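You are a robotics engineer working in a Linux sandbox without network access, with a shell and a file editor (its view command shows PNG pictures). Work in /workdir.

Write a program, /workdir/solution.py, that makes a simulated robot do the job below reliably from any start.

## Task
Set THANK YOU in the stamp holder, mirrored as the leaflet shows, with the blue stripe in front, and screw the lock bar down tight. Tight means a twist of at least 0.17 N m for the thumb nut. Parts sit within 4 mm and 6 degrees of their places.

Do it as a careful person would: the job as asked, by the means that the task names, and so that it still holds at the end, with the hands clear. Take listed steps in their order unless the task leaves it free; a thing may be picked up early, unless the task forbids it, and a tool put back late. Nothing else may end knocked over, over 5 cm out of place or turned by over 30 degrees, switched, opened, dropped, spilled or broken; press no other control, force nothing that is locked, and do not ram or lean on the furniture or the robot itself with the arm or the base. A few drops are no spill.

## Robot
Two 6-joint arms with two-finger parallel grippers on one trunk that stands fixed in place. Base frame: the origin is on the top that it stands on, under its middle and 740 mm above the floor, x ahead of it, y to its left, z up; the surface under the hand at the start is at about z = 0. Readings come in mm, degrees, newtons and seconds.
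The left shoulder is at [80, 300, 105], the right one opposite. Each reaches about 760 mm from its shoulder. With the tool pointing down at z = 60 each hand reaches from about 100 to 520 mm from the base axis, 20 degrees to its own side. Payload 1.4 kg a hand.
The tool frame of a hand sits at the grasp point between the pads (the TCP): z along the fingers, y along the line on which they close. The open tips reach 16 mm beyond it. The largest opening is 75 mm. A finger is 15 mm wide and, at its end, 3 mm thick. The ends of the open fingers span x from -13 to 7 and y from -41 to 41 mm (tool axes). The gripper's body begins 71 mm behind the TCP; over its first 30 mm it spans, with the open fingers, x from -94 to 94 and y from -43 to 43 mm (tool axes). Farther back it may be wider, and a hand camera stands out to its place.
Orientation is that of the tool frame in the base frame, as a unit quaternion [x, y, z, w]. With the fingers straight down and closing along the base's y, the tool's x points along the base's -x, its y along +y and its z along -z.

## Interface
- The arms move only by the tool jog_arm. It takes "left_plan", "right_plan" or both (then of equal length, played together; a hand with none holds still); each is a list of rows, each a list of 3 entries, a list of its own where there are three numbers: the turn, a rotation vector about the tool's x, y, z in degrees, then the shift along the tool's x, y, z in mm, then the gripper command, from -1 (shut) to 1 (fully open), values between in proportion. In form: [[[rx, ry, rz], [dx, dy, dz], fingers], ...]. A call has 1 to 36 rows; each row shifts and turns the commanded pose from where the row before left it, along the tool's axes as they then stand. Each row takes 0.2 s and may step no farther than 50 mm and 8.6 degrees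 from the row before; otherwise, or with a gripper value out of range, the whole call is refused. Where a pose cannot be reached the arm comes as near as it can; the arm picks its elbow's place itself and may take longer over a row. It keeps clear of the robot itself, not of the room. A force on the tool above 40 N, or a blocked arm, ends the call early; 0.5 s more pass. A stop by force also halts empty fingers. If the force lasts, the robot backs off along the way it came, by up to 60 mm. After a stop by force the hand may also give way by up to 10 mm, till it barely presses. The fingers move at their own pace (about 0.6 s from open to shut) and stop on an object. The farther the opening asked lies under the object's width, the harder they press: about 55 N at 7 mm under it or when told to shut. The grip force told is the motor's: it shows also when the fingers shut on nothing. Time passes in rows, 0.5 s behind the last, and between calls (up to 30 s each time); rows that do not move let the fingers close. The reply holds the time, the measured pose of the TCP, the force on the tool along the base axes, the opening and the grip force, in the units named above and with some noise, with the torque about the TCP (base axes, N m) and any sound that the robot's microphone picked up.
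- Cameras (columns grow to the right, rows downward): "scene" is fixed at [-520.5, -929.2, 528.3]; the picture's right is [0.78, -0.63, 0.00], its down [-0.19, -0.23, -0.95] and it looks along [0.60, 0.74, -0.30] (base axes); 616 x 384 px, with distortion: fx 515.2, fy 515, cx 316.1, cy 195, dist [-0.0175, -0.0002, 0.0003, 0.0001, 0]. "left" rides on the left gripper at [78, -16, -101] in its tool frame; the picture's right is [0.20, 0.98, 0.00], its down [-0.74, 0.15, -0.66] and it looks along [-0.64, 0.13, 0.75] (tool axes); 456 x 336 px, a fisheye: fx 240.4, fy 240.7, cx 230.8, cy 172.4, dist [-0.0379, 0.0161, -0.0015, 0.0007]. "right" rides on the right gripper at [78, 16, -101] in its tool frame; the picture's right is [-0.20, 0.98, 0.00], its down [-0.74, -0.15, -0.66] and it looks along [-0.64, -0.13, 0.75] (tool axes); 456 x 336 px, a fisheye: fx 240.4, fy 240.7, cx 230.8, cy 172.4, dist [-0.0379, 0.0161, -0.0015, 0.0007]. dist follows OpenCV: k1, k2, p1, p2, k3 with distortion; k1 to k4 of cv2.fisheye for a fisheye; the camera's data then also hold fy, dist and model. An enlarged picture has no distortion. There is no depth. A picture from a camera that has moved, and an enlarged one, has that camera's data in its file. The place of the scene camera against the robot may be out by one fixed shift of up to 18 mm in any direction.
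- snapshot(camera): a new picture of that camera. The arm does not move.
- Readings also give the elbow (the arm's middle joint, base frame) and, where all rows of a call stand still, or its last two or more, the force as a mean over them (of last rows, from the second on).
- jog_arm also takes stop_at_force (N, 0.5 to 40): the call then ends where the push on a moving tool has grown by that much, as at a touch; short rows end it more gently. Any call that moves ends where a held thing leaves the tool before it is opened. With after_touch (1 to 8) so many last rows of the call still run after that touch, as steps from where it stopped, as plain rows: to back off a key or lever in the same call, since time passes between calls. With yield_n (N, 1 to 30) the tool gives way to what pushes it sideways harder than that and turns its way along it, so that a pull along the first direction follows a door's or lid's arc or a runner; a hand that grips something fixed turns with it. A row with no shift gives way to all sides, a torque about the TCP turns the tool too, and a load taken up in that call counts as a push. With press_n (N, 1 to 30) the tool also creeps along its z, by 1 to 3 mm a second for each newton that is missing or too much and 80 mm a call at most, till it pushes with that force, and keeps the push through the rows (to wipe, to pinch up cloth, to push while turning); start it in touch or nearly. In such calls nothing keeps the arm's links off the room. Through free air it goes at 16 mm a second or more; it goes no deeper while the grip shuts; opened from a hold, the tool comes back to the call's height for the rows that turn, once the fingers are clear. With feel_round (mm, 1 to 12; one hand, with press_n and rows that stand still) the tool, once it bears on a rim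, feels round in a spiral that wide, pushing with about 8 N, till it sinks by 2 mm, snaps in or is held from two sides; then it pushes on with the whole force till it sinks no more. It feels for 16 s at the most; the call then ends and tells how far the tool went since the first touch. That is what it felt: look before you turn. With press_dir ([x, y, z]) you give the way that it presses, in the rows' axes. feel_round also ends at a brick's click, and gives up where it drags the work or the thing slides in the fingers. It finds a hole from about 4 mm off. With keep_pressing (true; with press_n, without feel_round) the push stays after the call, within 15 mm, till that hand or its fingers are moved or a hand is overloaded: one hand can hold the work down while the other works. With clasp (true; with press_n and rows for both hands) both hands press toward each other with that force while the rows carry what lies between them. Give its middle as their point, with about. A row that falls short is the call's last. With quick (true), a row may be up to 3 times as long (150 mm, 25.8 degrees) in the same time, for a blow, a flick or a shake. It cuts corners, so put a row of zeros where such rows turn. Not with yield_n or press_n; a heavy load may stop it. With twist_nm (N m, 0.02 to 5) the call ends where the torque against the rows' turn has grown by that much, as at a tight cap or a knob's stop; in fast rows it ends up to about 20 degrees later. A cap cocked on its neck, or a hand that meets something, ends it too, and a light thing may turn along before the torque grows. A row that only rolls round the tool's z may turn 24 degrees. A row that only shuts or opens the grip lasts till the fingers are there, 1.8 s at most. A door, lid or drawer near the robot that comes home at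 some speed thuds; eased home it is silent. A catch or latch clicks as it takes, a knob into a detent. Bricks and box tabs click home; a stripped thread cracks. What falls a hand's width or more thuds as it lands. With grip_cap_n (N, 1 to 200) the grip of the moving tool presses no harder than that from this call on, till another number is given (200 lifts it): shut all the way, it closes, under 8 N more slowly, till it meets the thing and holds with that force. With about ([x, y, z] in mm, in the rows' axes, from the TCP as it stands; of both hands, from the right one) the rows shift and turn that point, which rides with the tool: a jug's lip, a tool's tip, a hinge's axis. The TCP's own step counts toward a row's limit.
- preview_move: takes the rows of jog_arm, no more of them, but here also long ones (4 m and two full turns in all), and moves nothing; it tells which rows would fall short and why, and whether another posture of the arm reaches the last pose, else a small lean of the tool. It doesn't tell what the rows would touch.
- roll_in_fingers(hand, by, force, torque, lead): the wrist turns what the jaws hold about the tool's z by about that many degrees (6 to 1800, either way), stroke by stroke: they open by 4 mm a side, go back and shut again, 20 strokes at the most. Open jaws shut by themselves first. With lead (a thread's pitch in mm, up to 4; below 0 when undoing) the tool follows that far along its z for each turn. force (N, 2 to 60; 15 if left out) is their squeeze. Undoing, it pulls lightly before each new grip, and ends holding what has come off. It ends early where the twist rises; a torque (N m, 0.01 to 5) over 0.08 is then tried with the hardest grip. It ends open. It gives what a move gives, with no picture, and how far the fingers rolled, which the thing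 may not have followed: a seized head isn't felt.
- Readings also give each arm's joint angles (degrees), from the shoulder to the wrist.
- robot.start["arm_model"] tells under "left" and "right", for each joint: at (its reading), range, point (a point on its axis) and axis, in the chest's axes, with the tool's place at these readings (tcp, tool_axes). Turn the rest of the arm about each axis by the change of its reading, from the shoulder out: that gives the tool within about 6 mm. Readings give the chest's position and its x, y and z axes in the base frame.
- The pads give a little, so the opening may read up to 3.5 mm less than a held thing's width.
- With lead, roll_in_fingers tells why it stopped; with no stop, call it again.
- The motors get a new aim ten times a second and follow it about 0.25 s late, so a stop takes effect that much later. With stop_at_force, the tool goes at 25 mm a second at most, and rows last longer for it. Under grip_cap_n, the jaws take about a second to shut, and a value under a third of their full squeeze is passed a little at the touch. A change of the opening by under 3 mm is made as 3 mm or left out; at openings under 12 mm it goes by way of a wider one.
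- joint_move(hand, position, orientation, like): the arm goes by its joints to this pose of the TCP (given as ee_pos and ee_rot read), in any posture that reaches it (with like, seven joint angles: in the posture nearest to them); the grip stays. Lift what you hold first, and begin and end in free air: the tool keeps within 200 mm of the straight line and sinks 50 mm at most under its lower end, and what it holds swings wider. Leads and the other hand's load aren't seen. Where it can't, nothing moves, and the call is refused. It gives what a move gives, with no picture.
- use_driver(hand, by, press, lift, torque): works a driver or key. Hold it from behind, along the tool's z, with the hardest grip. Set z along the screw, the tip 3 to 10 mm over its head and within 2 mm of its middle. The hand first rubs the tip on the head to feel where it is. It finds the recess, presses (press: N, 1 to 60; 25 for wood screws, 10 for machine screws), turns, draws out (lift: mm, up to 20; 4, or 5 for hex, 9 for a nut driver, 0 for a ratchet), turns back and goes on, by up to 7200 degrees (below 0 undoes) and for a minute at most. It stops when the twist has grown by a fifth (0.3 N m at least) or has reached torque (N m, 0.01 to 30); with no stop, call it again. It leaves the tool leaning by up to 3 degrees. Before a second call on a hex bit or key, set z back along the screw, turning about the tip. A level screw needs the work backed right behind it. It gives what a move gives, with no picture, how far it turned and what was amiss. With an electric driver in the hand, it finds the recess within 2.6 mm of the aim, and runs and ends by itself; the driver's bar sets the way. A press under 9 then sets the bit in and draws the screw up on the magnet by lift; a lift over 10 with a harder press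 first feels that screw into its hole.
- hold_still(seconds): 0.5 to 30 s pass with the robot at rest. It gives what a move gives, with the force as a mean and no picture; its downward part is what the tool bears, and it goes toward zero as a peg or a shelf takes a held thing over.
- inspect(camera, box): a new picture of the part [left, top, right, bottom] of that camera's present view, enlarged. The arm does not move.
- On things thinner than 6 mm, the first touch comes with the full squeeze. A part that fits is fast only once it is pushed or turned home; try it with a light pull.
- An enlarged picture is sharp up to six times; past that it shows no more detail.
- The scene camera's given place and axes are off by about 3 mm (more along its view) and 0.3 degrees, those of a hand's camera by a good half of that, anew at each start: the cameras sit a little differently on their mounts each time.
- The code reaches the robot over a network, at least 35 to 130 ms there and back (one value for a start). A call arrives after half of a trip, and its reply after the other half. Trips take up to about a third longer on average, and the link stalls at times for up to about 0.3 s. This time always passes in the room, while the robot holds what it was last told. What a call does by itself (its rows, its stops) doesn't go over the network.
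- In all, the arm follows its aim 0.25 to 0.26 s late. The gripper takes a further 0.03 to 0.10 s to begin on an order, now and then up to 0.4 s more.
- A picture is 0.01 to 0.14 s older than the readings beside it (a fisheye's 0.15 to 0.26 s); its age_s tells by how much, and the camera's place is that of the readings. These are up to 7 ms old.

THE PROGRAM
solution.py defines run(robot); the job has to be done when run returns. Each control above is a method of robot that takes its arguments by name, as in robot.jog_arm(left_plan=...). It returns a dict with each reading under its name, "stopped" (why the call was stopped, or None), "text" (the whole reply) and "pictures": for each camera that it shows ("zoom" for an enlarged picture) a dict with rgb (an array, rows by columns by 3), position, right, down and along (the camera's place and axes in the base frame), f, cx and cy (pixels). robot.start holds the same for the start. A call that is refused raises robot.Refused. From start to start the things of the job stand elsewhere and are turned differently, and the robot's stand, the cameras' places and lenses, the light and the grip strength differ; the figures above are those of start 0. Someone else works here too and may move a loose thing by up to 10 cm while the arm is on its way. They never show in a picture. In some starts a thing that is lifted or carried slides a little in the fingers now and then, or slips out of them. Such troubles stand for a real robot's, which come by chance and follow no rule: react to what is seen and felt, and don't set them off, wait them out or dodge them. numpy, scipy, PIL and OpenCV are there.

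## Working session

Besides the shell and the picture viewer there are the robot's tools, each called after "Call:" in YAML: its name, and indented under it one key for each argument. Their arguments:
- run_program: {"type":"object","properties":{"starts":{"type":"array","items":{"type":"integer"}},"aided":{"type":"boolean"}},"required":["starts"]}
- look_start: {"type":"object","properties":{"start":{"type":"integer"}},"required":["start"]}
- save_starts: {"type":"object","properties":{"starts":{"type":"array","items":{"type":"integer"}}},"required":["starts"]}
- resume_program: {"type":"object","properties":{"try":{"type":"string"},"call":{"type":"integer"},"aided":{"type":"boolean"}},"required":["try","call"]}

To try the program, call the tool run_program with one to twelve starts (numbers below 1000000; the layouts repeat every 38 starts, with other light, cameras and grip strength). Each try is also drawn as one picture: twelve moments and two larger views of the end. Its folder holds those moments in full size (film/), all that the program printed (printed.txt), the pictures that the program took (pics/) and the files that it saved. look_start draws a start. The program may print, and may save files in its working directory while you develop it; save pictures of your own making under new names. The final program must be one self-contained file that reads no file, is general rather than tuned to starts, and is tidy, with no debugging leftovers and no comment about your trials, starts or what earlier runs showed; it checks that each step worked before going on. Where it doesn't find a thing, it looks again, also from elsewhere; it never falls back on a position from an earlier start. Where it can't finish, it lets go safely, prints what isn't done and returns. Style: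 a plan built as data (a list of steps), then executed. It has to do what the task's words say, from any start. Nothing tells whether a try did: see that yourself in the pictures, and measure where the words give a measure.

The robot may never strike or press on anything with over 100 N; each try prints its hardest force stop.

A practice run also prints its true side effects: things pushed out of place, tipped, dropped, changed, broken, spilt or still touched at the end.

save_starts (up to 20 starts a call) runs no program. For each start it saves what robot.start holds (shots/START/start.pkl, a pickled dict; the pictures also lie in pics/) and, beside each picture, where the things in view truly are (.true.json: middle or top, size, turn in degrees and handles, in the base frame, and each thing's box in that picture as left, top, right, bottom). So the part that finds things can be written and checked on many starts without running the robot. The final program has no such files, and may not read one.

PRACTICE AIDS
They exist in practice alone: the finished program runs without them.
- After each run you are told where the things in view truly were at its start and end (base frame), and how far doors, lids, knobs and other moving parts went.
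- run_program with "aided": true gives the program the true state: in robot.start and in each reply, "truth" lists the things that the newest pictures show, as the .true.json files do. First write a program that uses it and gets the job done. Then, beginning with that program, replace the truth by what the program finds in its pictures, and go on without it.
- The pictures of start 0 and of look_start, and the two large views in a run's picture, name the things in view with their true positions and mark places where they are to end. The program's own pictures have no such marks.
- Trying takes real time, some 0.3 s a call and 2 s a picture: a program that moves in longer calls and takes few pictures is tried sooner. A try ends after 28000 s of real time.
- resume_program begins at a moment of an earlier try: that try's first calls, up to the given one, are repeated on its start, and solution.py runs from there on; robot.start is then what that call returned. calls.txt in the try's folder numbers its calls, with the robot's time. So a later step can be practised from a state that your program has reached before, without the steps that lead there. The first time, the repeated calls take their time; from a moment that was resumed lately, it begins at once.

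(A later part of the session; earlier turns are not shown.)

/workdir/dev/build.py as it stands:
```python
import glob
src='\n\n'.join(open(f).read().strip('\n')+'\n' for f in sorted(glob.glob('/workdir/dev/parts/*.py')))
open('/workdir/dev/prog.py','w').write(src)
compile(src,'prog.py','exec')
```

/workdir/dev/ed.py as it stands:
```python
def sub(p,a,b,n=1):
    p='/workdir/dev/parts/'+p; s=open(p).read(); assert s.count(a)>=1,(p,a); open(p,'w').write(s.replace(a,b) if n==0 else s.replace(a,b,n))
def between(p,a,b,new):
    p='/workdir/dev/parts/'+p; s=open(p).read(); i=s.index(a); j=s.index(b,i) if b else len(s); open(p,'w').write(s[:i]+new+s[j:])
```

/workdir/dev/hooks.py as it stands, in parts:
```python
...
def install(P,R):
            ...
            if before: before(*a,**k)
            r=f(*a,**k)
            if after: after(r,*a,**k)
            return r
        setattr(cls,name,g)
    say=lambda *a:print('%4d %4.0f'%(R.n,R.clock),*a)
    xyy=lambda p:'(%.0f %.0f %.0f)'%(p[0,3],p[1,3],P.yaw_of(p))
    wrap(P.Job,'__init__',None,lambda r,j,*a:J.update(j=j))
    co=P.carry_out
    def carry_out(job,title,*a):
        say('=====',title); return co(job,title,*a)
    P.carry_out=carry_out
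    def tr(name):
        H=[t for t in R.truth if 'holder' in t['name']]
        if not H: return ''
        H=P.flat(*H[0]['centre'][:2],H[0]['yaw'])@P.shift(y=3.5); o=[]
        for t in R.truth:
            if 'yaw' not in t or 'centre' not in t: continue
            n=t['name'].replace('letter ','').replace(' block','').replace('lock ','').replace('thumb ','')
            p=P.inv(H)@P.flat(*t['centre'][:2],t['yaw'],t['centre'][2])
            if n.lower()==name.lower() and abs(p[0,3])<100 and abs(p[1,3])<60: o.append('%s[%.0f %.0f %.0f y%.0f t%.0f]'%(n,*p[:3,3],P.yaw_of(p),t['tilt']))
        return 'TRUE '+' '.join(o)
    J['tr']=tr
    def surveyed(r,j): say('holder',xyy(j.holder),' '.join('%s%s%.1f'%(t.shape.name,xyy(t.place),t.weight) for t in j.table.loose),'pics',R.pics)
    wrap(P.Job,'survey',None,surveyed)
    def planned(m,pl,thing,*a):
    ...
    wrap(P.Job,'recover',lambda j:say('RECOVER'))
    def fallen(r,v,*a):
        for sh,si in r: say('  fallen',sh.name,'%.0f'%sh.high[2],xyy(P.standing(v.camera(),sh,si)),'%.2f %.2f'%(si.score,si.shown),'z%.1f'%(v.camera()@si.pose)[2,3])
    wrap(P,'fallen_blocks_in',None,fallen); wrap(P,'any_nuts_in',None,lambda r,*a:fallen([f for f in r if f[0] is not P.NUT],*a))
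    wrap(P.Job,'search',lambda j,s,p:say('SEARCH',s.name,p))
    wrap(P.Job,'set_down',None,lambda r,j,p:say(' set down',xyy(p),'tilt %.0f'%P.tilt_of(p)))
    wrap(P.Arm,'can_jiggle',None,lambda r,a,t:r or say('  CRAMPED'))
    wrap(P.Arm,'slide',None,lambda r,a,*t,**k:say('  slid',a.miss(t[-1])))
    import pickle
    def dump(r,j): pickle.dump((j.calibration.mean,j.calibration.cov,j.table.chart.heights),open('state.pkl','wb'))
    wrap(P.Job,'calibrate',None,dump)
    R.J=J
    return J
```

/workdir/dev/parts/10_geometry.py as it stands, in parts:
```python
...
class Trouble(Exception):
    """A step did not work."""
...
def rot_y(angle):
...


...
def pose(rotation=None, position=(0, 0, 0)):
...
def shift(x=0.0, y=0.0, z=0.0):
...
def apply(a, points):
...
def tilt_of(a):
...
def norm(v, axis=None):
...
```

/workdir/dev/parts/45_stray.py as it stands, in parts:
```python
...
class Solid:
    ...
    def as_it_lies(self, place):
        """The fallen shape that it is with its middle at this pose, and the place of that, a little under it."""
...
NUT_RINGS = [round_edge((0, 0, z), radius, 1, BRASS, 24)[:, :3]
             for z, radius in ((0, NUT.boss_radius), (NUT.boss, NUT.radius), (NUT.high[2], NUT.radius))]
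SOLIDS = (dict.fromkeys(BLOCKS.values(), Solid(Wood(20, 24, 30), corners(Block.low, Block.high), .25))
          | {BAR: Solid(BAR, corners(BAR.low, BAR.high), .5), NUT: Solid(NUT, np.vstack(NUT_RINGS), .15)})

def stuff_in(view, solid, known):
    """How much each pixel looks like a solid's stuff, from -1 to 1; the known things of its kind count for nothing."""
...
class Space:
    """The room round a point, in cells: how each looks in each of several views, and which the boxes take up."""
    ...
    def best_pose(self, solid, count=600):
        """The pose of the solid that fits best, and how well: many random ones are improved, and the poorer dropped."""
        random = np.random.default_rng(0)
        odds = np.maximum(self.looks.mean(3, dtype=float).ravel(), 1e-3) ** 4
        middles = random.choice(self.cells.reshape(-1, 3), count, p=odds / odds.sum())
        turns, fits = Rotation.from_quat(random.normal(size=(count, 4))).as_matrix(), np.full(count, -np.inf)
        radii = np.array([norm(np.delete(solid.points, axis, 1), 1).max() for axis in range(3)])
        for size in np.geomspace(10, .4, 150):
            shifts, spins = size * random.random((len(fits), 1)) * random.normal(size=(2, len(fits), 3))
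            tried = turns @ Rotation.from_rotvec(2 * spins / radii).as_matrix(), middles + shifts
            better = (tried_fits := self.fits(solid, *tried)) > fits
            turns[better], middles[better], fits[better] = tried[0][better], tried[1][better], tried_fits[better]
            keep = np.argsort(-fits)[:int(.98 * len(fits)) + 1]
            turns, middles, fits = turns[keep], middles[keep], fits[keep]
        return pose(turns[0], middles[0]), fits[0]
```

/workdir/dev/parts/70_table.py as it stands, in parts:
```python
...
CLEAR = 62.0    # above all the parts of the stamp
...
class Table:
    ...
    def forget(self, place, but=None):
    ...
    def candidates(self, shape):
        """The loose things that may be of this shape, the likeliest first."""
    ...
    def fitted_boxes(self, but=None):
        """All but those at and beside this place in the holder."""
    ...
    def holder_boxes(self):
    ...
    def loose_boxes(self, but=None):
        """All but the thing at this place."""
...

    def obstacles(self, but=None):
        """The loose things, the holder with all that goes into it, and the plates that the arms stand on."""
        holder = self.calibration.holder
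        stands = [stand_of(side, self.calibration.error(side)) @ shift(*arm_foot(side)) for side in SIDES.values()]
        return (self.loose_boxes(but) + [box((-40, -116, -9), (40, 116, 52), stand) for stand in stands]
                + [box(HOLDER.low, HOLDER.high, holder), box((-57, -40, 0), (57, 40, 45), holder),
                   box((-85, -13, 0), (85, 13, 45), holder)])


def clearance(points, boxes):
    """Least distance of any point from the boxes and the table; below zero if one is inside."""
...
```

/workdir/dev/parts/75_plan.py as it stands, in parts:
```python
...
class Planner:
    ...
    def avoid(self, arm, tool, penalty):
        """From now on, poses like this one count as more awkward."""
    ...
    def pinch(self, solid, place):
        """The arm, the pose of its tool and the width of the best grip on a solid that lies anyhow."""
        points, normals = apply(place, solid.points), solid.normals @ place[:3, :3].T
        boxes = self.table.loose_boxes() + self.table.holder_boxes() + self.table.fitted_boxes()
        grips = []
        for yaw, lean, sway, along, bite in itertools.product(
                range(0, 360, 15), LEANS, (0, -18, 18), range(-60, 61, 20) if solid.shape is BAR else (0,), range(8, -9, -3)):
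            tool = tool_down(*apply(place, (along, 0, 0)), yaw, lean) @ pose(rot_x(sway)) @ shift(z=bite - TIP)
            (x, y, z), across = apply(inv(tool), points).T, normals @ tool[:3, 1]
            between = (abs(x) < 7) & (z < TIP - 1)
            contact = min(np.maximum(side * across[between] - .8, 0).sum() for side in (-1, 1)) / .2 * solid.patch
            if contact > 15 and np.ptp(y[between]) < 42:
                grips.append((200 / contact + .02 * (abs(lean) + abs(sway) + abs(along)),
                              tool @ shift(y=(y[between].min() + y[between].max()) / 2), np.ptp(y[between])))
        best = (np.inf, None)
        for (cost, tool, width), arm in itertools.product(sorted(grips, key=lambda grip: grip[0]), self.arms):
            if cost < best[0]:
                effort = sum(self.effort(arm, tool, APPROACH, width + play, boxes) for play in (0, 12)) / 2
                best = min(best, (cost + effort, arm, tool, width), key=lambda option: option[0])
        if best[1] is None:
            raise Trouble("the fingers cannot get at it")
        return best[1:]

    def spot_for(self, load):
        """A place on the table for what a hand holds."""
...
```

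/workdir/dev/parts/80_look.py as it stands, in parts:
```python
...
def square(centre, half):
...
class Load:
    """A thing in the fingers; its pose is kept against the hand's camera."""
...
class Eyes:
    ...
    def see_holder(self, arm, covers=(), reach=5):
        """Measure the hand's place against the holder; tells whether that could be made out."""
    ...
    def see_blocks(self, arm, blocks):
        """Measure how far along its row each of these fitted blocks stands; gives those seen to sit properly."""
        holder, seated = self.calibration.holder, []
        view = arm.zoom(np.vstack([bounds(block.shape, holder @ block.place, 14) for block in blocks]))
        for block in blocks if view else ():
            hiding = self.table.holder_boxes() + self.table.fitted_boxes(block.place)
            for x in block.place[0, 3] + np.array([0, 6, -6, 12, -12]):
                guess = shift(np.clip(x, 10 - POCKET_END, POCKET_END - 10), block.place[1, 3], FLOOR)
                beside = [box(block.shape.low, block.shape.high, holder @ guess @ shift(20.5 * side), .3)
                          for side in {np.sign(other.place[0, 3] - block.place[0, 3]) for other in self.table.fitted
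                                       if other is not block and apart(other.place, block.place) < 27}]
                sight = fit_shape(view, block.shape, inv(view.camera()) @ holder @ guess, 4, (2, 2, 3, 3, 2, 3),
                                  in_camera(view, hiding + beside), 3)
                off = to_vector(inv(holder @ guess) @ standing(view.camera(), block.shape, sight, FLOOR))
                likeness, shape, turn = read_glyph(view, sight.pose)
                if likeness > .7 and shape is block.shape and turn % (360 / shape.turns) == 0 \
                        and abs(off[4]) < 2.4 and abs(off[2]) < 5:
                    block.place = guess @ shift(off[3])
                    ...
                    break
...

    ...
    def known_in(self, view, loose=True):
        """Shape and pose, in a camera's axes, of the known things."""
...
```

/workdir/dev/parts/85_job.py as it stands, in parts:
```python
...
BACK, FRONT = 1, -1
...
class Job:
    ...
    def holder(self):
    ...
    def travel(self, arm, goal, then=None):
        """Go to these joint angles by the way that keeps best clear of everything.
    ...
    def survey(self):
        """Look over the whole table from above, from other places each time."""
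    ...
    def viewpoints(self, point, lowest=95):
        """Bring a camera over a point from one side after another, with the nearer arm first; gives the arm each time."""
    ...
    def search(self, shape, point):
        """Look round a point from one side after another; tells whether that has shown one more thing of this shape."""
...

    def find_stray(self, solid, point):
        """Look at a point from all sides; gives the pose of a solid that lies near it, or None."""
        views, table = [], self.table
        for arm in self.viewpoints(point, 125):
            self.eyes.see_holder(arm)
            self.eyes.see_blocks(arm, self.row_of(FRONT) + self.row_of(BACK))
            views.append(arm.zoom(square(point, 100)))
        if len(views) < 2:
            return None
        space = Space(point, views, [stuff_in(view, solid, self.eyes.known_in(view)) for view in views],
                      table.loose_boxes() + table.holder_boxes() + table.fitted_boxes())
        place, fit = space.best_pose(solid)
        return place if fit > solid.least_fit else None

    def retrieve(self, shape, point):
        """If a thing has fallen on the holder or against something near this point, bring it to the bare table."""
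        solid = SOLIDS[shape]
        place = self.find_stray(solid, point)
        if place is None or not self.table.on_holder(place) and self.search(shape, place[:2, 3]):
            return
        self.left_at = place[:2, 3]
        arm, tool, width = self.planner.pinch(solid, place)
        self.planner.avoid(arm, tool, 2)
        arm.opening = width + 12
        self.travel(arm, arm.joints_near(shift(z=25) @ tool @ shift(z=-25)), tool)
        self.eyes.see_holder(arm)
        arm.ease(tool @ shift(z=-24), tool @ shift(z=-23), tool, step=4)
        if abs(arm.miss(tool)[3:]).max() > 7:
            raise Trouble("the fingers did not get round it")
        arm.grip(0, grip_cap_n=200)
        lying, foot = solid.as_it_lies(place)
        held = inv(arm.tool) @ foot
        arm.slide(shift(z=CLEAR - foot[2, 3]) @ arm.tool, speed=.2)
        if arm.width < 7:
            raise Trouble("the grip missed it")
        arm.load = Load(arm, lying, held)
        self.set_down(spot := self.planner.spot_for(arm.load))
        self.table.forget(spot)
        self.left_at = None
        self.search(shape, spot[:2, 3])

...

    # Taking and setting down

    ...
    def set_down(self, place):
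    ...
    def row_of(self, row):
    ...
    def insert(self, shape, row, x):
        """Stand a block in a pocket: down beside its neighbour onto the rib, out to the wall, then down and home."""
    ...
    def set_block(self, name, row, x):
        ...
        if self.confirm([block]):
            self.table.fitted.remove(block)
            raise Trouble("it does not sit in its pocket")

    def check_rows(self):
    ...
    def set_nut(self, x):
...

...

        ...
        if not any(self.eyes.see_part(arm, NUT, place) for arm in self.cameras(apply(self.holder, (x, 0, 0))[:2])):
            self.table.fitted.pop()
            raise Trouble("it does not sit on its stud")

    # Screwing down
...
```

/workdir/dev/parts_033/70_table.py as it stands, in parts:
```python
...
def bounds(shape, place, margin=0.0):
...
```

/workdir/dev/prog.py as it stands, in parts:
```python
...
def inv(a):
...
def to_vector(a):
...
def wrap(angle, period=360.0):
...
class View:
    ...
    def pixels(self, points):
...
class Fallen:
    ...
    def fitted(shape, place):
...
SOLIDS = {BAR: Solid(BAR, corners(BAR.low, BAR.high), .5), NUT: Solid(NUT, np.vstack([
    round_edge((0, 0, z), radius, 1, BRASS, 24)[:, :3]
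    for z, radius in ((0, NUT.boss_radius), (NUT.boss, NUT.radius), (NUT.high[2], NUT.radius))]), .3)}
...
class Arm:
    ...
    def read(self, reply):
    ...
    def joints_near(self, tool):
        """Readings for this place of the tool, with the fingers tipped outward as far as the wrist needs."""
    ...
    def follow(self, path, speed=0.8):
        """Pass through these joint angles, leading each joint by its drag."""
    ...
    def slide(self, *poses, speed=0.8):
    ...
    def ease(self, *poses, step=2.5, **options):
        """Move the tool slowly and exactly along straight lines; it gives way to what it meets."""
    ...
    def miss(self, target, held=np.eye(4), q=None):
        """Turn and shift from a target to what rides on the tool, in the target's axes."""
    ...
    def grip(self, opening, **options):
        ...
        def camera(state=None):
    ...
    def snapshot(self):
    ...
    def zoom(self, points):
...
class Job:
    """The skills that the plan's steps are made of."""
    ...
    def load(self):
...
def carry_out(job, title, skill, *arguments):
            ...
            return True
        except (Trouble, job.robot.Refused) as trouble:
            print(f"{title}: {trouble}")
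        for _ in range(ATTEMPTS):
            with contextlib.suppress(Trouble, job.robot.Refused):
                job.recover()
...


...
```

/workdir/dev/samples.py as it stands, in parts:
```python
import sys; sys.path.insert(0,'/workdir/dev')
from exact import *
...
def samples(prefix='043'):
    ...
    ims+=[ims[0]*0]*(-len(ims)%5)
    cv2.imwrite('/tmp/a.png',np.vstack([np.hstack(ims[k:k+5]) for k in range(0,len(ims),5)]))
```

```bash
cd /workdir && cat dev/parts/60_arm.py
```

```text
# --------------------------------------------------------------------- arm

DRAG = np.array([.65, .9, .85, .85, .65, .9])          # a moving joint trails its aim by this much
BREAKAWAY = np.array([1.1, 1.9, -1.3, 1.2, -1.3, 1.1])  # a short push of this size just frees it
ALL_JOINTS, WRIST_JOINTS = np.ones(6), np.array([0, 0, 0, 1, 1, 1])
SAG = np.array([0, .2, .2, 0, 0, 0])                   # a joint at rest lies this much past its aim
WIND_UP = np.array([.13, .07, .03, .08, .18, .15])     # the motor's turn against its link, per degree of lead
BACKLASH, TAUT = 0.13, 0.45                            # of the first joint, and the lead that takes it up
ROW_SHIFT, ROW_TURN, CALL_ROWS = 48.0, 8.3, 36
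FULL_OPENING = 75.0


class Interrupted(Trouble):
    """The robot ended a move early."""


class Blocked(Trouble):
    """The arm cannot get there."""


def row_share(a, b):
    """The step between two poses, as a share of the longest row."""
    step = to_vector(inv(a) @ b)
    return max(norm(step[:3]) / ROW_TURN, norm(step[3:]) / ROW_SHIFT)


class Arm:
    """One arm: where it truly is, moves that allow for its friction, and its camera."""

    def __init__(self, robot, name, calibration):
        self.robot, self.name, self.side, self.calibration = robot, name, SIDES[name], calibration
        self.lens = robot.start["pictures"][name]
        self.q = np.delete(robot.start["arm_model"][name]["at"], 2)
        self.mount = inv(forward(self.side, self.q)) @ camera_pose(self.lens)
        self.aim, self.phase = None, 1
        self.opening, self.load = FULL_OPENING, None
        self.read(robot.start)

    # Where it is

    def read(self, reply):
        q = np.delete(reply[self.name + "_joint angles"], 2)
        position, slope = jacobian(lambda v: forward(self.side, v)[:3, 3], q)
        self.note(q + slope.T @ np.linalg.solve(slope @ slope.T + np.eye(3), reply[self.name + "_ee_pos"] - position))
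        self.width = reply[self.name + "_gripper_width"]
        self.reply = reply

    def note(self, motors):
        """The links' angles follow from the motors' and from how hard these push."""
        self.lead = np.zeros(6) if self.aim is None else inverse(self.side, self.aim) + SAG - motors
        q = motors - WIND_UP * np.clip(self.lead, -4, 4)
        q[0] -= BACKLASH * np.tanh(self.lead[0] / .08)
        self.calibration.moved(self.side, np.where(abs(q - self.q) > .05, q - self.q, 0))
        self.q = q

    def tool_at(self, q):
        return true_tool(self.side, q, self.calibration.error(self.side))

    @property
    def tool(self):
        return self.tool_at(self.q)

    def body_at(self, q, points):
        """Where these points of the hand are at these readings, and those of the wrist."""
        tool = self.tool_at(q)
        wrist = pose(rot_z(-self.side * q[0]) @ rot_y(q[1] + q[2] + q[3]), apply(tool, -TOOL))
        return np.vstack([apply(tool, points), apply(wrist, WRIST_POINTS)])

    def joints_for(self, tool):
        """The readings at which the tool truly has this pose, or None."""
        error = self.calibration.error(self.side)
        q = inverse(self.side, inv(stand_of(self.side, error)) @ tool)
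        return None if q is None else q - joint_error(q, error)

    def room(self, tool):
        return joint_room(self.joints_for(tool))

    def joints_near(self, tool):
        """Readings for this place of the tool, with the fingers tipped outward as far as the wrist needs."""
        radial = tool[:2, 3] - arm_foot(self.side)[:2]
        swing = rot_z(np.degrees(np.arctan2(radial[1], radial[0])))
        for lean in range(0, 60, 2):
            q = self.joints_for(pose(swing @ rot_y(-lean) @ swing.T @ tool[:3, :3], tool[:3, 3]))
            if q is not None and joint_room(np.r_[q[:5], 0]) > 1.5:
                return np.clip(q, JOINT_LOW + 1, JOINT_HIGH - 1)
        raise Blocked("out of reach")

    def raised(self, tool, height, ahead=-np.inf):
        """Readings for the tool at least this high and this far ahead."""
        return self.joints_near(shift(max(ahead - tool[0, 3], 0), 0, max(height - tool[2, 3], 0)) @ tool)

    # Commands

    def find_aim(self):
        """Make the commanded pose known by commanding the present one."""
        self.aim = forward(self.side, np.clip(self.q - SAG, JOINT_LOW + .5, JOINT_HIGH - .5))
        self.read(self.robot.joint_move(hand=self.name, position=self.aim[:3, 3].tolist(),
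                                        orientation=Rotation.from_matrix(self.aim[:3, :3]).as_quat().tolist()))

    def plan(self, rows):
        grip = float(np.clip(2 * self.opening / FULL_OPENING - 1, -1, 1))
        return {self.name + "_plan": [[list(map(float, row[:3])), list(map(float, row[3:])), grip] for row in rows]}

    def jog(self, rows, **options):
        self.read(self.robot.jog_arm(**self.plan(rows), **options))
        mishap = re.search(r"out of reach|\w+ leant on something", self.reply["text"])
        if self.reply["stopped"] or mishap:
            self.aim = None
            raise Interrupted(self.reply["stopped"] or mishap[0])

    def passable(self, path):
        """Ask the robot through how many of these joint angles the arm could go before it meets the rest of it."""
        poses = [forward(self.side, np.clip(q, JOINT_LOW + .2, JOINT_HIGH - .2)) for q in path]
        rows = [to_vector(inv(a) @ b) for a, b in zip([self.aim] + poses, poses)]
        meeting = re.search(r"row (\d+): the arm would meet", self.robot.preview_move(**self.plan(rows))["text"])
        return int(meeting[1]) - 1 if meeting else len(path)

    def send(self, aims, **options):
        """Command these joint angles, one row each."""
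        if self.aim is None:
            self.find_aim()
        rows = []
        for q in aims:
            start, end = self.aim, forward(self.side, np.clip(q, JOINT_LOW + .2, JOINT_HIGH - .2))
            count = int(row_share(start, end)) + 1
            for k in range(count):
                rows.append(np.round(to_vector(inv(self.aim) @ blend(start, end, (k + 1) / count)), 1))
                self.aim = self.aim @ from_vector(rows[-1])
        for k in range(0, len(rows), CALL_ROWS):
            self.jog(rows[k:k + CALL_ROWS], **options)

    def follow(self, path, speed=0.8):
        """Pass through these joint angles, leading each joint by its drag."""
        points = [self.q]
        for q in path:
            start = points[-1]
            length = sum(row_share(forward(self.side, start + (q - start) * k / 4),
                                   forward(self.side, start + (q - start) * (k + 1) / 4)) for k in range(4))
            points += list(np.linspace(start, q, int(length / speed) + 2)[1:])
        aims, way = self.leading(points)
        self.send(aims + [aims[-1]] * 2 + [self.resting(points[-1], way[0])])
        self.tauten()

    def drag(self, path):
        """Pass through these joint angles, one row each, and keep on pulling."""
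        aims, _ = self.leading([self.q] + path)
        self.send(aims + [aims[-1]] * 3)

    @staticmethod
    def leading(points):
        aims, way = [], np.zeros(6)
        for before, q in zip(points, points[1:]):
            way = np.where(abs(q - before) > .03, np.sign(q - before), way)
            aims.append(q - SAG + way * DRAG)
        return aims, way

    def resting(self, q, way=0):
        """The aim that leaves the joints at rest there, with the first one's backlash taken up."""
        return q - SAG + np.eye(6)[0] * np.copysign(TAUT, way or self.lead[0])

    def tauten(self):
        if abs(self.lead[0]) < .12:
            self.send([self.resting(self.q)])

    def line_to(self, start, end):
        """Joint angles along a straight line of the tool, or None where it leaves the arm's reach."""
        count = int(2 * row_share(start, end)) + 1
        path = [self.joints_for(blend(start, end, (k + 1) / count)) for k in range(count)]
        return None if min(map(joint_room, path)) < 0 else path

    def slide(self, *poses, speed=0.8):
        lines = [self.line_to(a, b) for a, b in zip((self.tool,) + poses, poses)]
        if None in lines:
            raise Trouble("out of reach")
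        self.follow(sum(lines, []), speed)

    def jiggle(self, path, joints=ALL_JOINTS, first=1.25, fading=7):
        """Pass through these joint angles with short pushes to and fro, which undo the friction and die away."""
        sizes = [1.05] * (len(path) - 1) + list(np.linspace(first, .7, fading))
        aims = []
        for k, size in enumerate(sizes):
            q = path[min(k, len(path) - 1)] - SAG
            self.phase = -self.phase
            aims += [q + self.phase * size * joints * BREAKAWAY, q]
        self.send(aims + [self.resting(path[-1], 1)])
        self.tauten()

    def can_jiggle(self, tool):
        """Whether the rest of the robot leaves room for that at this pose of the tool."""
        return self.passable([self.joints_near(tool) + size * BREAKAWAY for size in (1.4, -1.4)]) == 2

    def ease(self, *poses, step=2.5, **options):
        """Move the tool slowly and exactly along straight lines; it gives way to what it meets."""
        path = []
        for start, end in zip((self.tool,) + poses, poses):
            count = int(norm(end[:3, 3] - start[:3, 3]) / step) + 1
            path += [self.joints_for(blend(start, end, (k + 1) / count)) for k in range(count)]
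        if min(map(joint_room, path)) < 0:
            raise Trouble("out of reach")
        self.jiggle(path, **options)

    def miss(self, target, held=np.eye(4), q=None):
        """Turn and shift from a target to what rides on the tool, in the target's axes."""
        return to_vector(inv(target) @ self.tool_at(self.q if q is None else q) @ held)

    def settle(self, target, held, tolerance, rounds=6):
        """Bring what rides on the tool to a target; by the wrist alone where that will do, as it is finer."""
        for _ in range(rounds):
            miss, slope = jacobian(lambda q: self.miss(target, held, q) / tolerance, self.q)
            if abs(miss).max() < 1:
                return True
            change = -np.linalg.pinv(slope * WRIST_JOINTS) @ miss
            if abs(miss + slope @ change).max() < .8 and joint_room(self.q + change) > 1:
                self.jiggle([self.q + change], WRIST_JOINTS)
            else:
                self.ease(target @ inv(held), step=6)
        return abs(self.miss(target, held) / tolerance).max() < 1

    def grip(self, opening, **options):
        self.opening = opening
        self.jog([np.zeros(6)] * 2, **options)

    # Its camera

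    def view_of(self, picture):
        motors = inverse(self.side, camera_pose(picture) @ inv(self.mount))
        if motors is not None:
            self.note(motors)
        side, q, mount = self.side, self.q, self.mount

        def camera(state=None):
            error = (self.calibration.mean if state is None else state)[Calibration.part(side)]
            return true_tool(side, q, error) @ mount @ from_vector(error[MOUNT])

        return View(picture, camera, inv(self.camera_on_tool), self.width)

    @property
    def camera_on_tool(self):
        return self.mount @ from_vector(self.calibration.error(self.side)[MOUNT])

    def snapshot(self):
        return self.view_of(self.robot.snapshot(camera=self.name)["pictures"][self.name])

    def zoom_box(self, points, tool=None):
        """The part of the camera's picture that shows these points, or None."""
        local = apply(inv((self.tool if tool is None else tool) @ self.camera_on_tool), points)
        pixels = project(self.lens, local)
        size = np.array(self.lens["rgb"].shape[1::-1])
        low, high = np.clip(pixels.min(0), 0, size), np.clip(pixels.max(0), 0, size)
        if (high - low).min() < 10 or local[:, 2].max() < 0:
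            return None
        return [int(v) for v in np.r_[low, high]]

    def zoom(self, points):
        box = self.zoom_box(points)
        if box is None:
            return None
        return self.view_of(self.robot.inspect(camera=self.name, box=box)["pictures"]["zoom"])
```

```bash
cd /workdir && cat > /tmp/e.py <<'EOF'
import sys; sys.path.insert(0,'/workdir/dev')
from ed import *
between('85_job.py','    def find_stray(self','    # Taking and setting down','''    def find_stray(self, solid, point):
        """Look at a point from all sides; gives the pose of a solid that lies on or against a known thing there, or None."""
        views = []
        for arm in self.viewpoints(point, 125):
            self.eyes.see_holder(arm)
            self.eyes.see_blocks(arm, self.row_of(FRONT) + self.row_of(BACK))
            views += filter(None, [arm.zoom(square(point, 100))])
        if len(views) < 2:
            return None
        boxes = self.table.all_boxes()
        place, fit = Space(point, views, [stuff_in(view, solid, self.eyes.known_in(view)) for view in views], boxes).best_pose(solid)
        points = apply(place, solid.points)
        return place if fit > solid.least_fit and clearance(points[points[:, 2] > 5], boxes) < 6 else None

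    def retrieve(self, shape, point):
        """If a thing has fallen on or against another near this point, bring it to the bare table."""
        solid = SOLIDS[shape]
        place = self.find_stray(solid, point)
        if place is None:
            return
        self.left_at = place[:2, 3]
        arm, tool, width = self.planner.pinch(solid, place)
        self.planner.avoid(arm, tool, 2)
        arm.opening = width + 12
        self.travel(arm, arm.joints_near(shift(z=25) @ tool @ shift(z=-25)), tool)
        self.eyes.see_holder(arm)
        arm.ease(tool @ shift(z=-24), tool @ shift(z=-23), tool, step=4)
        if abs(arm.miss(tool)[3:]).max() > 7:
            raise Trouble("the fingers did not get round it")
        arm.grip(0, grip_cap_n=200)
        lying, foot = solid.as_it_lies(place)
        held = inv(arm.tool) @ foot
        arm.slide(shift(z=CLEAR - foot[2, 3]) @ arm.tool, speed=.2)
        if arm.width < 7:
            raise Trouble("the grip missed it")
        arm.load = Load(arm, lying, held)
        self.set_down(spot := self.planner.spot_for(arm.load))
        self.table.forget(spot)
        self.left_at = None
        self.search(shape, spot[:2, 3])

    def locate(self, shape):
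        """The likeliest loose thing of this shape; one that has gone astray is sought ever more widely."""
        point, self.left_at = self.left_at, None
        if point is not None and not self.search(shape, point):
            self.retrieve(shape, point)
        if not self.table.candidates(shape):
            self.survey()
        if not self.table.candidates(shape):
            self.retrieve(shape, self.holder[:2, 3])
        if not self.table.candidates(shape):
            raise Trouble("it is nowhere to be seen")
        return self.table.candidates(shape)[0]

''')
sub('85_job.py','''            self.table.fitted.remove(block)
            raise''','''            self.table.fitted.remove(block)
            self.left_at = (self.holder @ block.place)[:2, 3]
            raise''')
sub('85_job.py','''            self.table.fitted.pop()
            raise''','''            self.table.fitted.pop()
            self.left_at = (self.holder @ place)[:2, 3]
            raise''')
sub('80_look.py','view = arm.zoom(np.vstack([bounds(block.shape, holder @ block.place, 14) for block in blocks]))','view = blocks and arm.zoom(np.vstack([bounds(block.shape, holder @ block.place, 14) for block in blocks]))')
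sub('70_table.py','''    def obstacles(self''','''    def all_boxes(self):
        return self.loose_boxes() + self.holder_boxes() + self.fitted_boxes()

    def obstacles(self''')
sub('75_plan.py','boxes = self.table.loose_boxes() + self.table.holder_boxes() + self.table.fitted_boxes()','boxes = self.table.all_boxes()')
EOF
python /tmp/e.py && python dev/build.py && cat > dev/straytest.py <<'EOF'
import sys; sys.path.insert(0,'/workdir/dev')
from samples import *
import time
S=samples(sys.argv[1]); ims=[]
pick=[int(a) for a in sys.argv[2:]] or range(len(S))
class NoChart:
    def crowding(s,p): return 0
for k in pick:
    run,name,idx,t,alls=S[k]; j,vs=views(run,idx); shape=dict(P.BLOCKS,bar=P.BAR,nut=P.NUT)[name]; solid=P.SOLIDS[shape]; t0=time.time()
    st=[P.stuff_in(v,solid,j.eyes.known_in(v)) for v in vs]; boxes=j.table.all_boxes()
    place,w=P.Space(j.holder[:2,3],vs,st,boxes).best_pose(solid); t1=time.time()
    pts=P.apply(place,solid.points); cl=P.clearance(pts[pts[:,2]>5],boxes)
    p=P.inv(j.holder)@place; near=min(alls,key=lambda a:P.norm(a[:3]-p[:3,3]),default=np.zeros(5))
    j.table.chart=NoChart(); g=''
    if w>solid.least_fit:
        try:
            arm,tool,width=j.planner.pinch(solid,place); g='grip %s tip z %.0f tilt %.0f w %.0f'%(arm.name,P.apply(tool,(0,0,16))[2],P.tilt_of(tool@P.pose(P.rot_y(180))),width)
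        except P.Trouble as e: g=str(e)
    print(k,run[9:],name,'w %.2f'%w,'cl %.0f'%cl,p[:3,3].round(),'err',(p[:3,3]-near[:3]).round(),'tilt %.0f/%.0f'%(P.tilt_of(p),near[4]),'' if t is not None else 'OFF',g,'%.0fs %.0fs'%(t1-t0,time.time()-t1),flush=True)
    row=[]
    for v in (vs[0],vs[-1]):
        px=v.pixels(P.apply(P.inv(v.camera())@place,solid.points)); c=px.mean(0); h=max(45,np.ptp(px,axis=0).max()*.6); K=75/h
        M=np.array([[K,0,75-K*c[0]],[0,K,75-K*c[1]]]); im=cv2.warpAffine(v.picture['rgb'][...,::-1].copy(),M,(150,150))
        cv2.polylines(im,[cv2.convexHull(((px-c)*K+75).round().astype(np.int32))],True,(0,255,0),1); row.append(im)
    im=np.hstack(row); cv2.putText(im,'%d %.2f'%(k,w),(3,14),0,.5,(0,0,255),1); ims.append(im)
ims+=[ims[0]*0]*(-len(ims)%5)
cv2.imwrite('/tmp/a.png',np.vstack([np.hstack(ims[k:k+5]) for k in range(0,len(ims),5)]))
EOF
timeout 560 python dev/straytest.py 043
```

```text
0 0 T w 0.83 cl 0 [  9. -20.  31.] err [-0.  0. -0.] tilt 154/22  grip right tip z 23 tilt 0 w 21 16s 0s
1 0 H w 1.01 cl -0 [30. 16. 28.] err [-0.  2.  1.] tilt 95/79  grip left tip z 26 tilt 0 w 32 16s 1s
2 0 nut w 0.09 cl 67 [138. 185.  64.] err [108. 171.  37.] tilt 147/79 OFF  14s 0s
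3 10 nut w 1.05 cl 3 [-38.  21.  52.] err [ 1. -1. -0.] tilt 11/0  grip left tip z 47 tilt 0 w 25 15s 0s
4 10 nut w 1.06 cl 3 [-38.  21.  52.] err [ 1. -1. -0.] tilt 3/0  grip left tip z 47 tilt 0 w 24 15s 0s
5 11 nut w 1.13 cl -0 [ 4. -1. 46.] err [1. 1. 1.] tilt 14/0  grip left tip z 44 tilt 30 w 25 15s 2s
6 11 nut w 1.15 cl 1 [ 3. -1. 47.] err [0. 1. 2.] tilt 4/0  grip right tip z 45 tilt 0 w 24 13s 1s
7 2 N w 0.67 cl 0 [-19. -19.  31.] err [ 1.  1. -1.] tilt 28/28  grip left tip z 23 tilt 0 w 23 15s 0s
8 2 K w 0.88 cl 1 [-41.  17.  32.] err [2. 2. 1.] tilt 137/77  grip left tip z 27 tilt 0 w 22 15s 0s
9 2 nut w 0.95 cl 0 [ 17. -15.  21.] err [-1.  2. -1.] tilt 31/161  grip right tip z 19 tilt 30 w 24 14s 2s
10 27 Y w 0.94 cl -1 [ 29. -18.  25.] err [-0. -1. -2.] tilt 97/90  grip left tip z 26 tilt 0 w 32 16s 1s
11 27 O w 0.94 cl 1 [ 28. -18.  27.] err [-1. -1. -0.] tilt 92/90 OFF grip right tip z 28 tilt 0 w 32 15s 1s
12 27 nut w 0.72 cl -0 [ 65. -26.  22.] err [-1.  1. -1.] tilt 51/50  grip left tip z 29 tilt 18 w 11 14s 2s
13 37 A w 0.76 cl 0 [-20. -17.  30.] err [1. 1. 2.] tilt 85/101  grip left tip z 28 tilt 0 w 31 16s 0s
14 37 N w 0.90 cl 1 [-15.  16.  29.] err [-1. -2. -2.] tilt 106/88  grip right tip z 33 tilt 10 w 20 15s 1s
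15 37 nut w 0.79 cl -1 [-25.  21.  24.] err [-1.  1.  5.] tilt 130/180  grip right tip z 22 tilt 18 w 18 13s 1s
16 4 U w 0.56 cl 8 [ -26. -134.   13.] err [ -26. -134.   13.] tilt 89/0 OFF grip right tip z 5 tilt 0 w 32 14s 0s
17 4 nut w 0.14 cl -1 [ 36. -20.  23.] err [ 3.  1. -1.] tilt 88/90   13s 0s
18 5 heart w 0.76 cl -0 [ 42. -14.  35.] err [ 1.  2. -1.] tilt 42/42  grip left tip z 39 tilt 10 w 25 16s 1s
19 5 heart w 0.89 cl -1 [-53. -10.  40.] err [0. 0. 0.] tilt 135/44  grip left tip z 44 tilt 30 w 26 15s 1s
20 5 nut w 0.26 cl 3 [150.  43.  10.] err [109.  59. -26.] tilt 20/42 OFF grip right tip z 5 tilt 0 w 25 14s 0s
21 6 heart w 0.38 cl 62 [145. 193.  43.] err [104. 214.  14.] tilt 84/0  grip right tip z 35 tilt 0 w 32 15s 0s
22 6 nut w 1.13 cl -1 [20.  4. 45.] err [0. 1. 0.] tilt 39/38  grip left tip z 46 tilt 0 w 24 15s 3s
23 7 nut w 0.79 cl -1 [71. 31. 19.] err [-1. -1.  0.] tilt 23/180  grip right tip z 17 tilt 10 w 24 15s 3s
24 7 nut w 1.12 cl 3 [41. 19. 51.] err [-1.  1. -1.] tilt 4/0  grip right tip z 46 tilt 0 w 25 14s 0s
25 9 bar w 0.99 cl -4 [21.  1. 39.] err [-1.  0. -2.] tilt 121/14  grip left tip z 35 tilt 21 w 19 19s 2s
26 9 nut w 0.27 cl 2 [77. 28. 27.] err [1. 6. 8.] tilt 114/0  grip left tip z 22 tilt 0 w 19 15s 1s
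27 9 nut w 0.83 cl -1 [-73. -43.  20.] err [1. 0. 1.] tilt 33/180  grip left tip z 21 tilt 18 w 24 13s 2s
```

View /tmp/a.png

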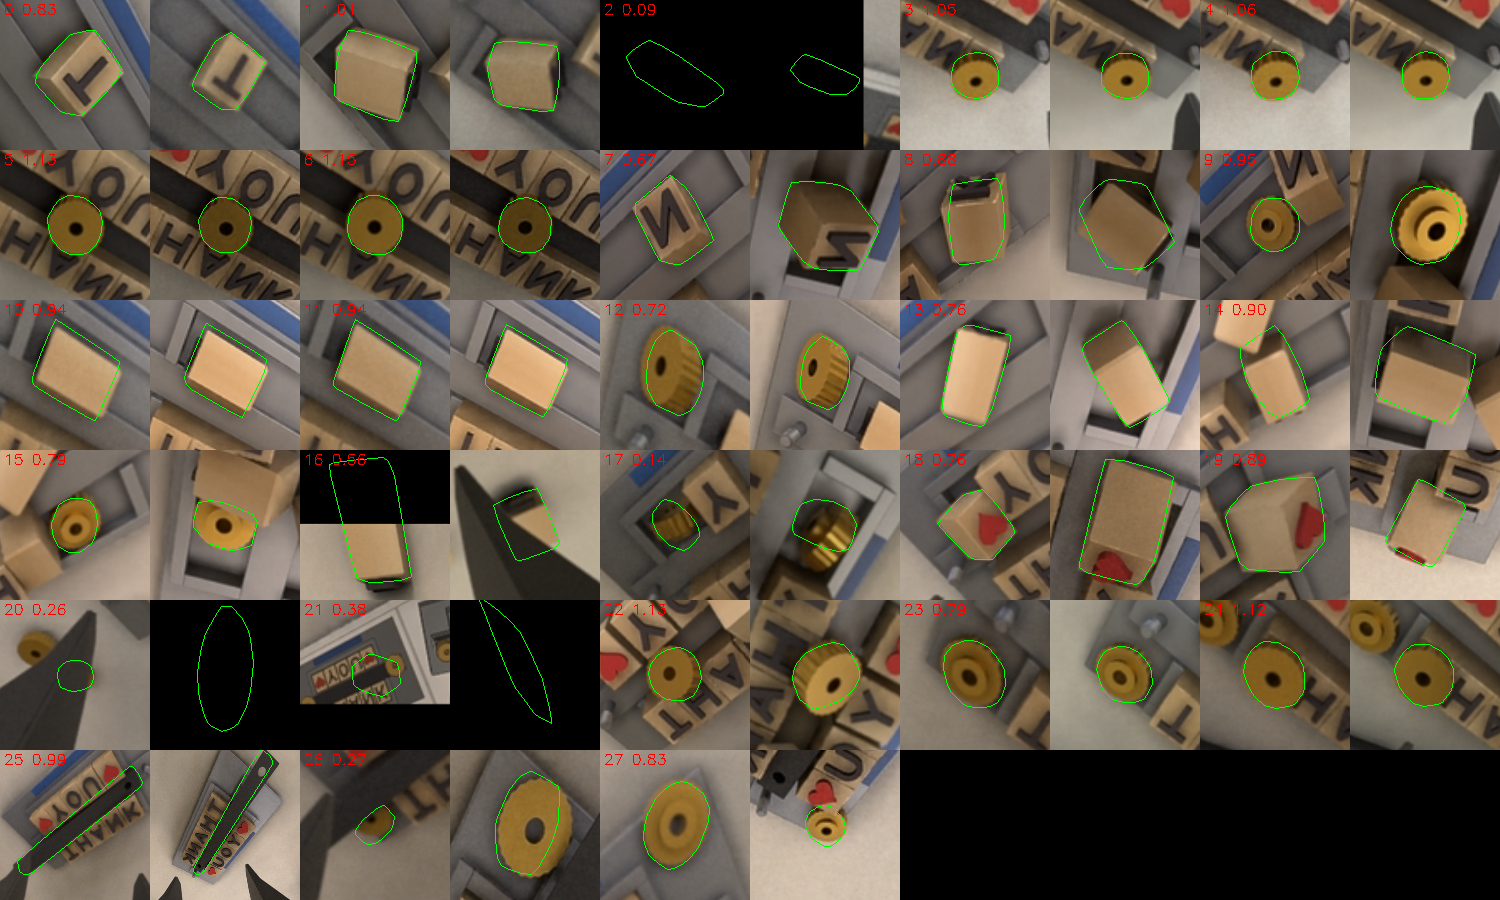

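```bash
cd /workdir && cat > /tmp/e.py <<'EOF'
import sys; sys.path.insert(0,'/workdir/dev')
from ed import *
sub('45_stray.py','''        odds = np.maximum(self.looks.mean(3, dtype=float).ravel(), 1e-3) ** 4
''','''        near = ndimage.maximum_filter(self.taken[..., 1:].any(2, keepdims=True), 15)
        odds = np.maximum(near * self.looks.mean(3, dtype=float), 1e-3).ravel() ** 4
''')
sub('45_stray.py','''The pose of the solid that fits best, and how well: many random ones are improved, and the poorer dropped.''','''The best pose near the boxes, and its fit: many random ones are improved, and the poorer dropped.''')
sub('90_run.py','except (Trouble, job.robot.Refused) as trouble:','except Exception as trouble:')
sub('90_run.py','contextlib.suppress(Trouble, job.robot.Refused)','contextlib.suppress(Exception)')
EOF
python /tmp/e.py && python dev/build.py && python - <<'EOF'
s=open('/workdir/dev/hooks.py').read()
s=s.replace("""        say('=====',title); return co(job,title,*a)
""","""        say('=====',title); return co(job,title,loud(a[0]),*a[1:])
""").replace("""    co=P.carry_out
""","""    co=P.carry_out
    def loud(f):
        def g(*a):
            try: return f(*a)
            except (P.Trouble,R.Refused): raise
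            except Exception:
                import traceback; print('BUG',traceback.format_exc()); raise
        return g
    P.Job.recover=loud(P.Job.recover)
""").replace("""    import pickle
""","""    def strayed(r,j,s,p): say(' STRAY',s.shape.name,'none' if r is None else '%s t%.0f'%((P.inv(j.holder)@r)[:3,3],P.tilt_of(r)),'fit %.2f'%J.get('sfit',-9),tr(J.get('want','')))
    wrap(P.Space,'best_pose',None,lambda r,*a:J.update(sfit=r[1])); wrap(P.Job,'find_stray',None,strayed)
    wrap(P.Job,'retrieve',lambda j,s,p:(J.update(want=s.name),say('RETRIEVE',s.name,p)),lambda r,j,s,p:say(' retrieved',tr(s.name)))
    wrap(P.Planner,'pinch',None,lambda r,*a:say(' pinch',r[0].name,P.to_vector(P.inv(J['j'].holder@P.pose(P.rot_y(180)))@r[1]),'w %.0f'%r[2]))
    import pickle
""")
open('/workdir/dev/hooks.py','w').write(s)
EOF
cat > dev/x_drop.py <<'EOF'
"""dev: lets parts fall over the holder during the normal job"""
import numpy as np,os,re
import prog as P
def script(R):
    start=int(re.search(r'start(\d+)',os.getcwd())[1]); rng=np.random.default_rng(start)
    chosen=set(rng.choice(10,3,replace=False))|({10} if start%2 else set())|{11+start//2%2}
    aim=P.Job.aim
    def dropping(job):
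        n=len(job.table.fitted)
        if n in chosen:
            chosen.remove(n); arm=job.arm; load=job.load; here=(P.inv(job.holder)@load.place)[:2,3]
            if rng.random()<.5: off=rng.uniform(-7,7,2)*(3 if n==10 else 1)
            else: off=rng.uniform((-60,-32),(60,32))*(.6 if n==10 else 1)-here
            d=job.holder[:3,:3]@np.r_[off,rng.uniform(0,12)]
            arm.follow([arm.joints_near(P.shift(*d)@arm.tool)]); arm.grip(70)
            arm.follow([arm.joints_near(P.shift(z=25)@arm.tool)]); arm.grip(0); arm.snapshot()
            print('DROPPED',load.shape.name,R.J['tr'](load.shape.name))
            raise P.Trouble('it slipped out')
        return aim(job)
    P.Job.aim=dropping
    P.run(R)
EOF
timeout 300 python dev/straytest.py 043 17 21 26 20 2; sed 's/x_onto/x_drop/g' -i solution.py; cat solution.py; cp dev/prog.py dev/versions/v044.py; cat dev/brief.sh
```

```text
17 4 nut w 0.14 cl -0 [ 36. -21.  26.] err [ 3. -0.  2.] tilt 92/90   14s 0s
21 6 heart w 0.36 cl -0 [-29.  -2.  49.] err [ 2. -1.  2.] tilt 92/90  grip left tip z 47 tilt 0 w 31 16s 0s
26 9 nut w 0.28 cl 2 [77. 26. 28.] err [1. 4. 9.] tilt 116/0  grip right tip z 23 tilt 21 w 24 16s 1s
20 5 nut w 0.25 cl 3 [149.  43.  10.] err [108.  59. -26.] tilt 14/42 OFF grip right tip z 5 tilt 0 w 25 15s 1s
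2 0 nut w 0.07 cl 66 [137. 182.  63.] err [107. 168.  36.] tilt 43/79 OFF  14s 0s
import sys; sys.path.insert(0,'/workdir/dev')
import prog, tracer, x_drop
run=tracer.traced(prog,x_drop.script)
F='^ *[0-9]+ +[0-9]+ +(holder|load|at|measure|slid|find_holder|twist|part|took|blocks|stroke)'
for d in "$@"; do echo "#### $d"; grep -v -E "$F" $d/out.txt | grep -E "RECOVER|NOT|^[a-z]|#|worked|CRAMP|SEARCH|blocked" | grep -v RECOVER | cut -c1-130 | uniq | head -${N:-14}; done
```

```bash
cd /workdir && python - <<'EOF'
import sys; sys.path.insert(0,'/workdir/dev')
from ed import *
sub('45_stray.py','np.vstack(NUT_RINGS), .15','np.vstack(NUT_RINGS), .11')
EOF
python dev/build.py; cp dev/prog.py dev/versions/v044.py
```

```text
(no output)
```

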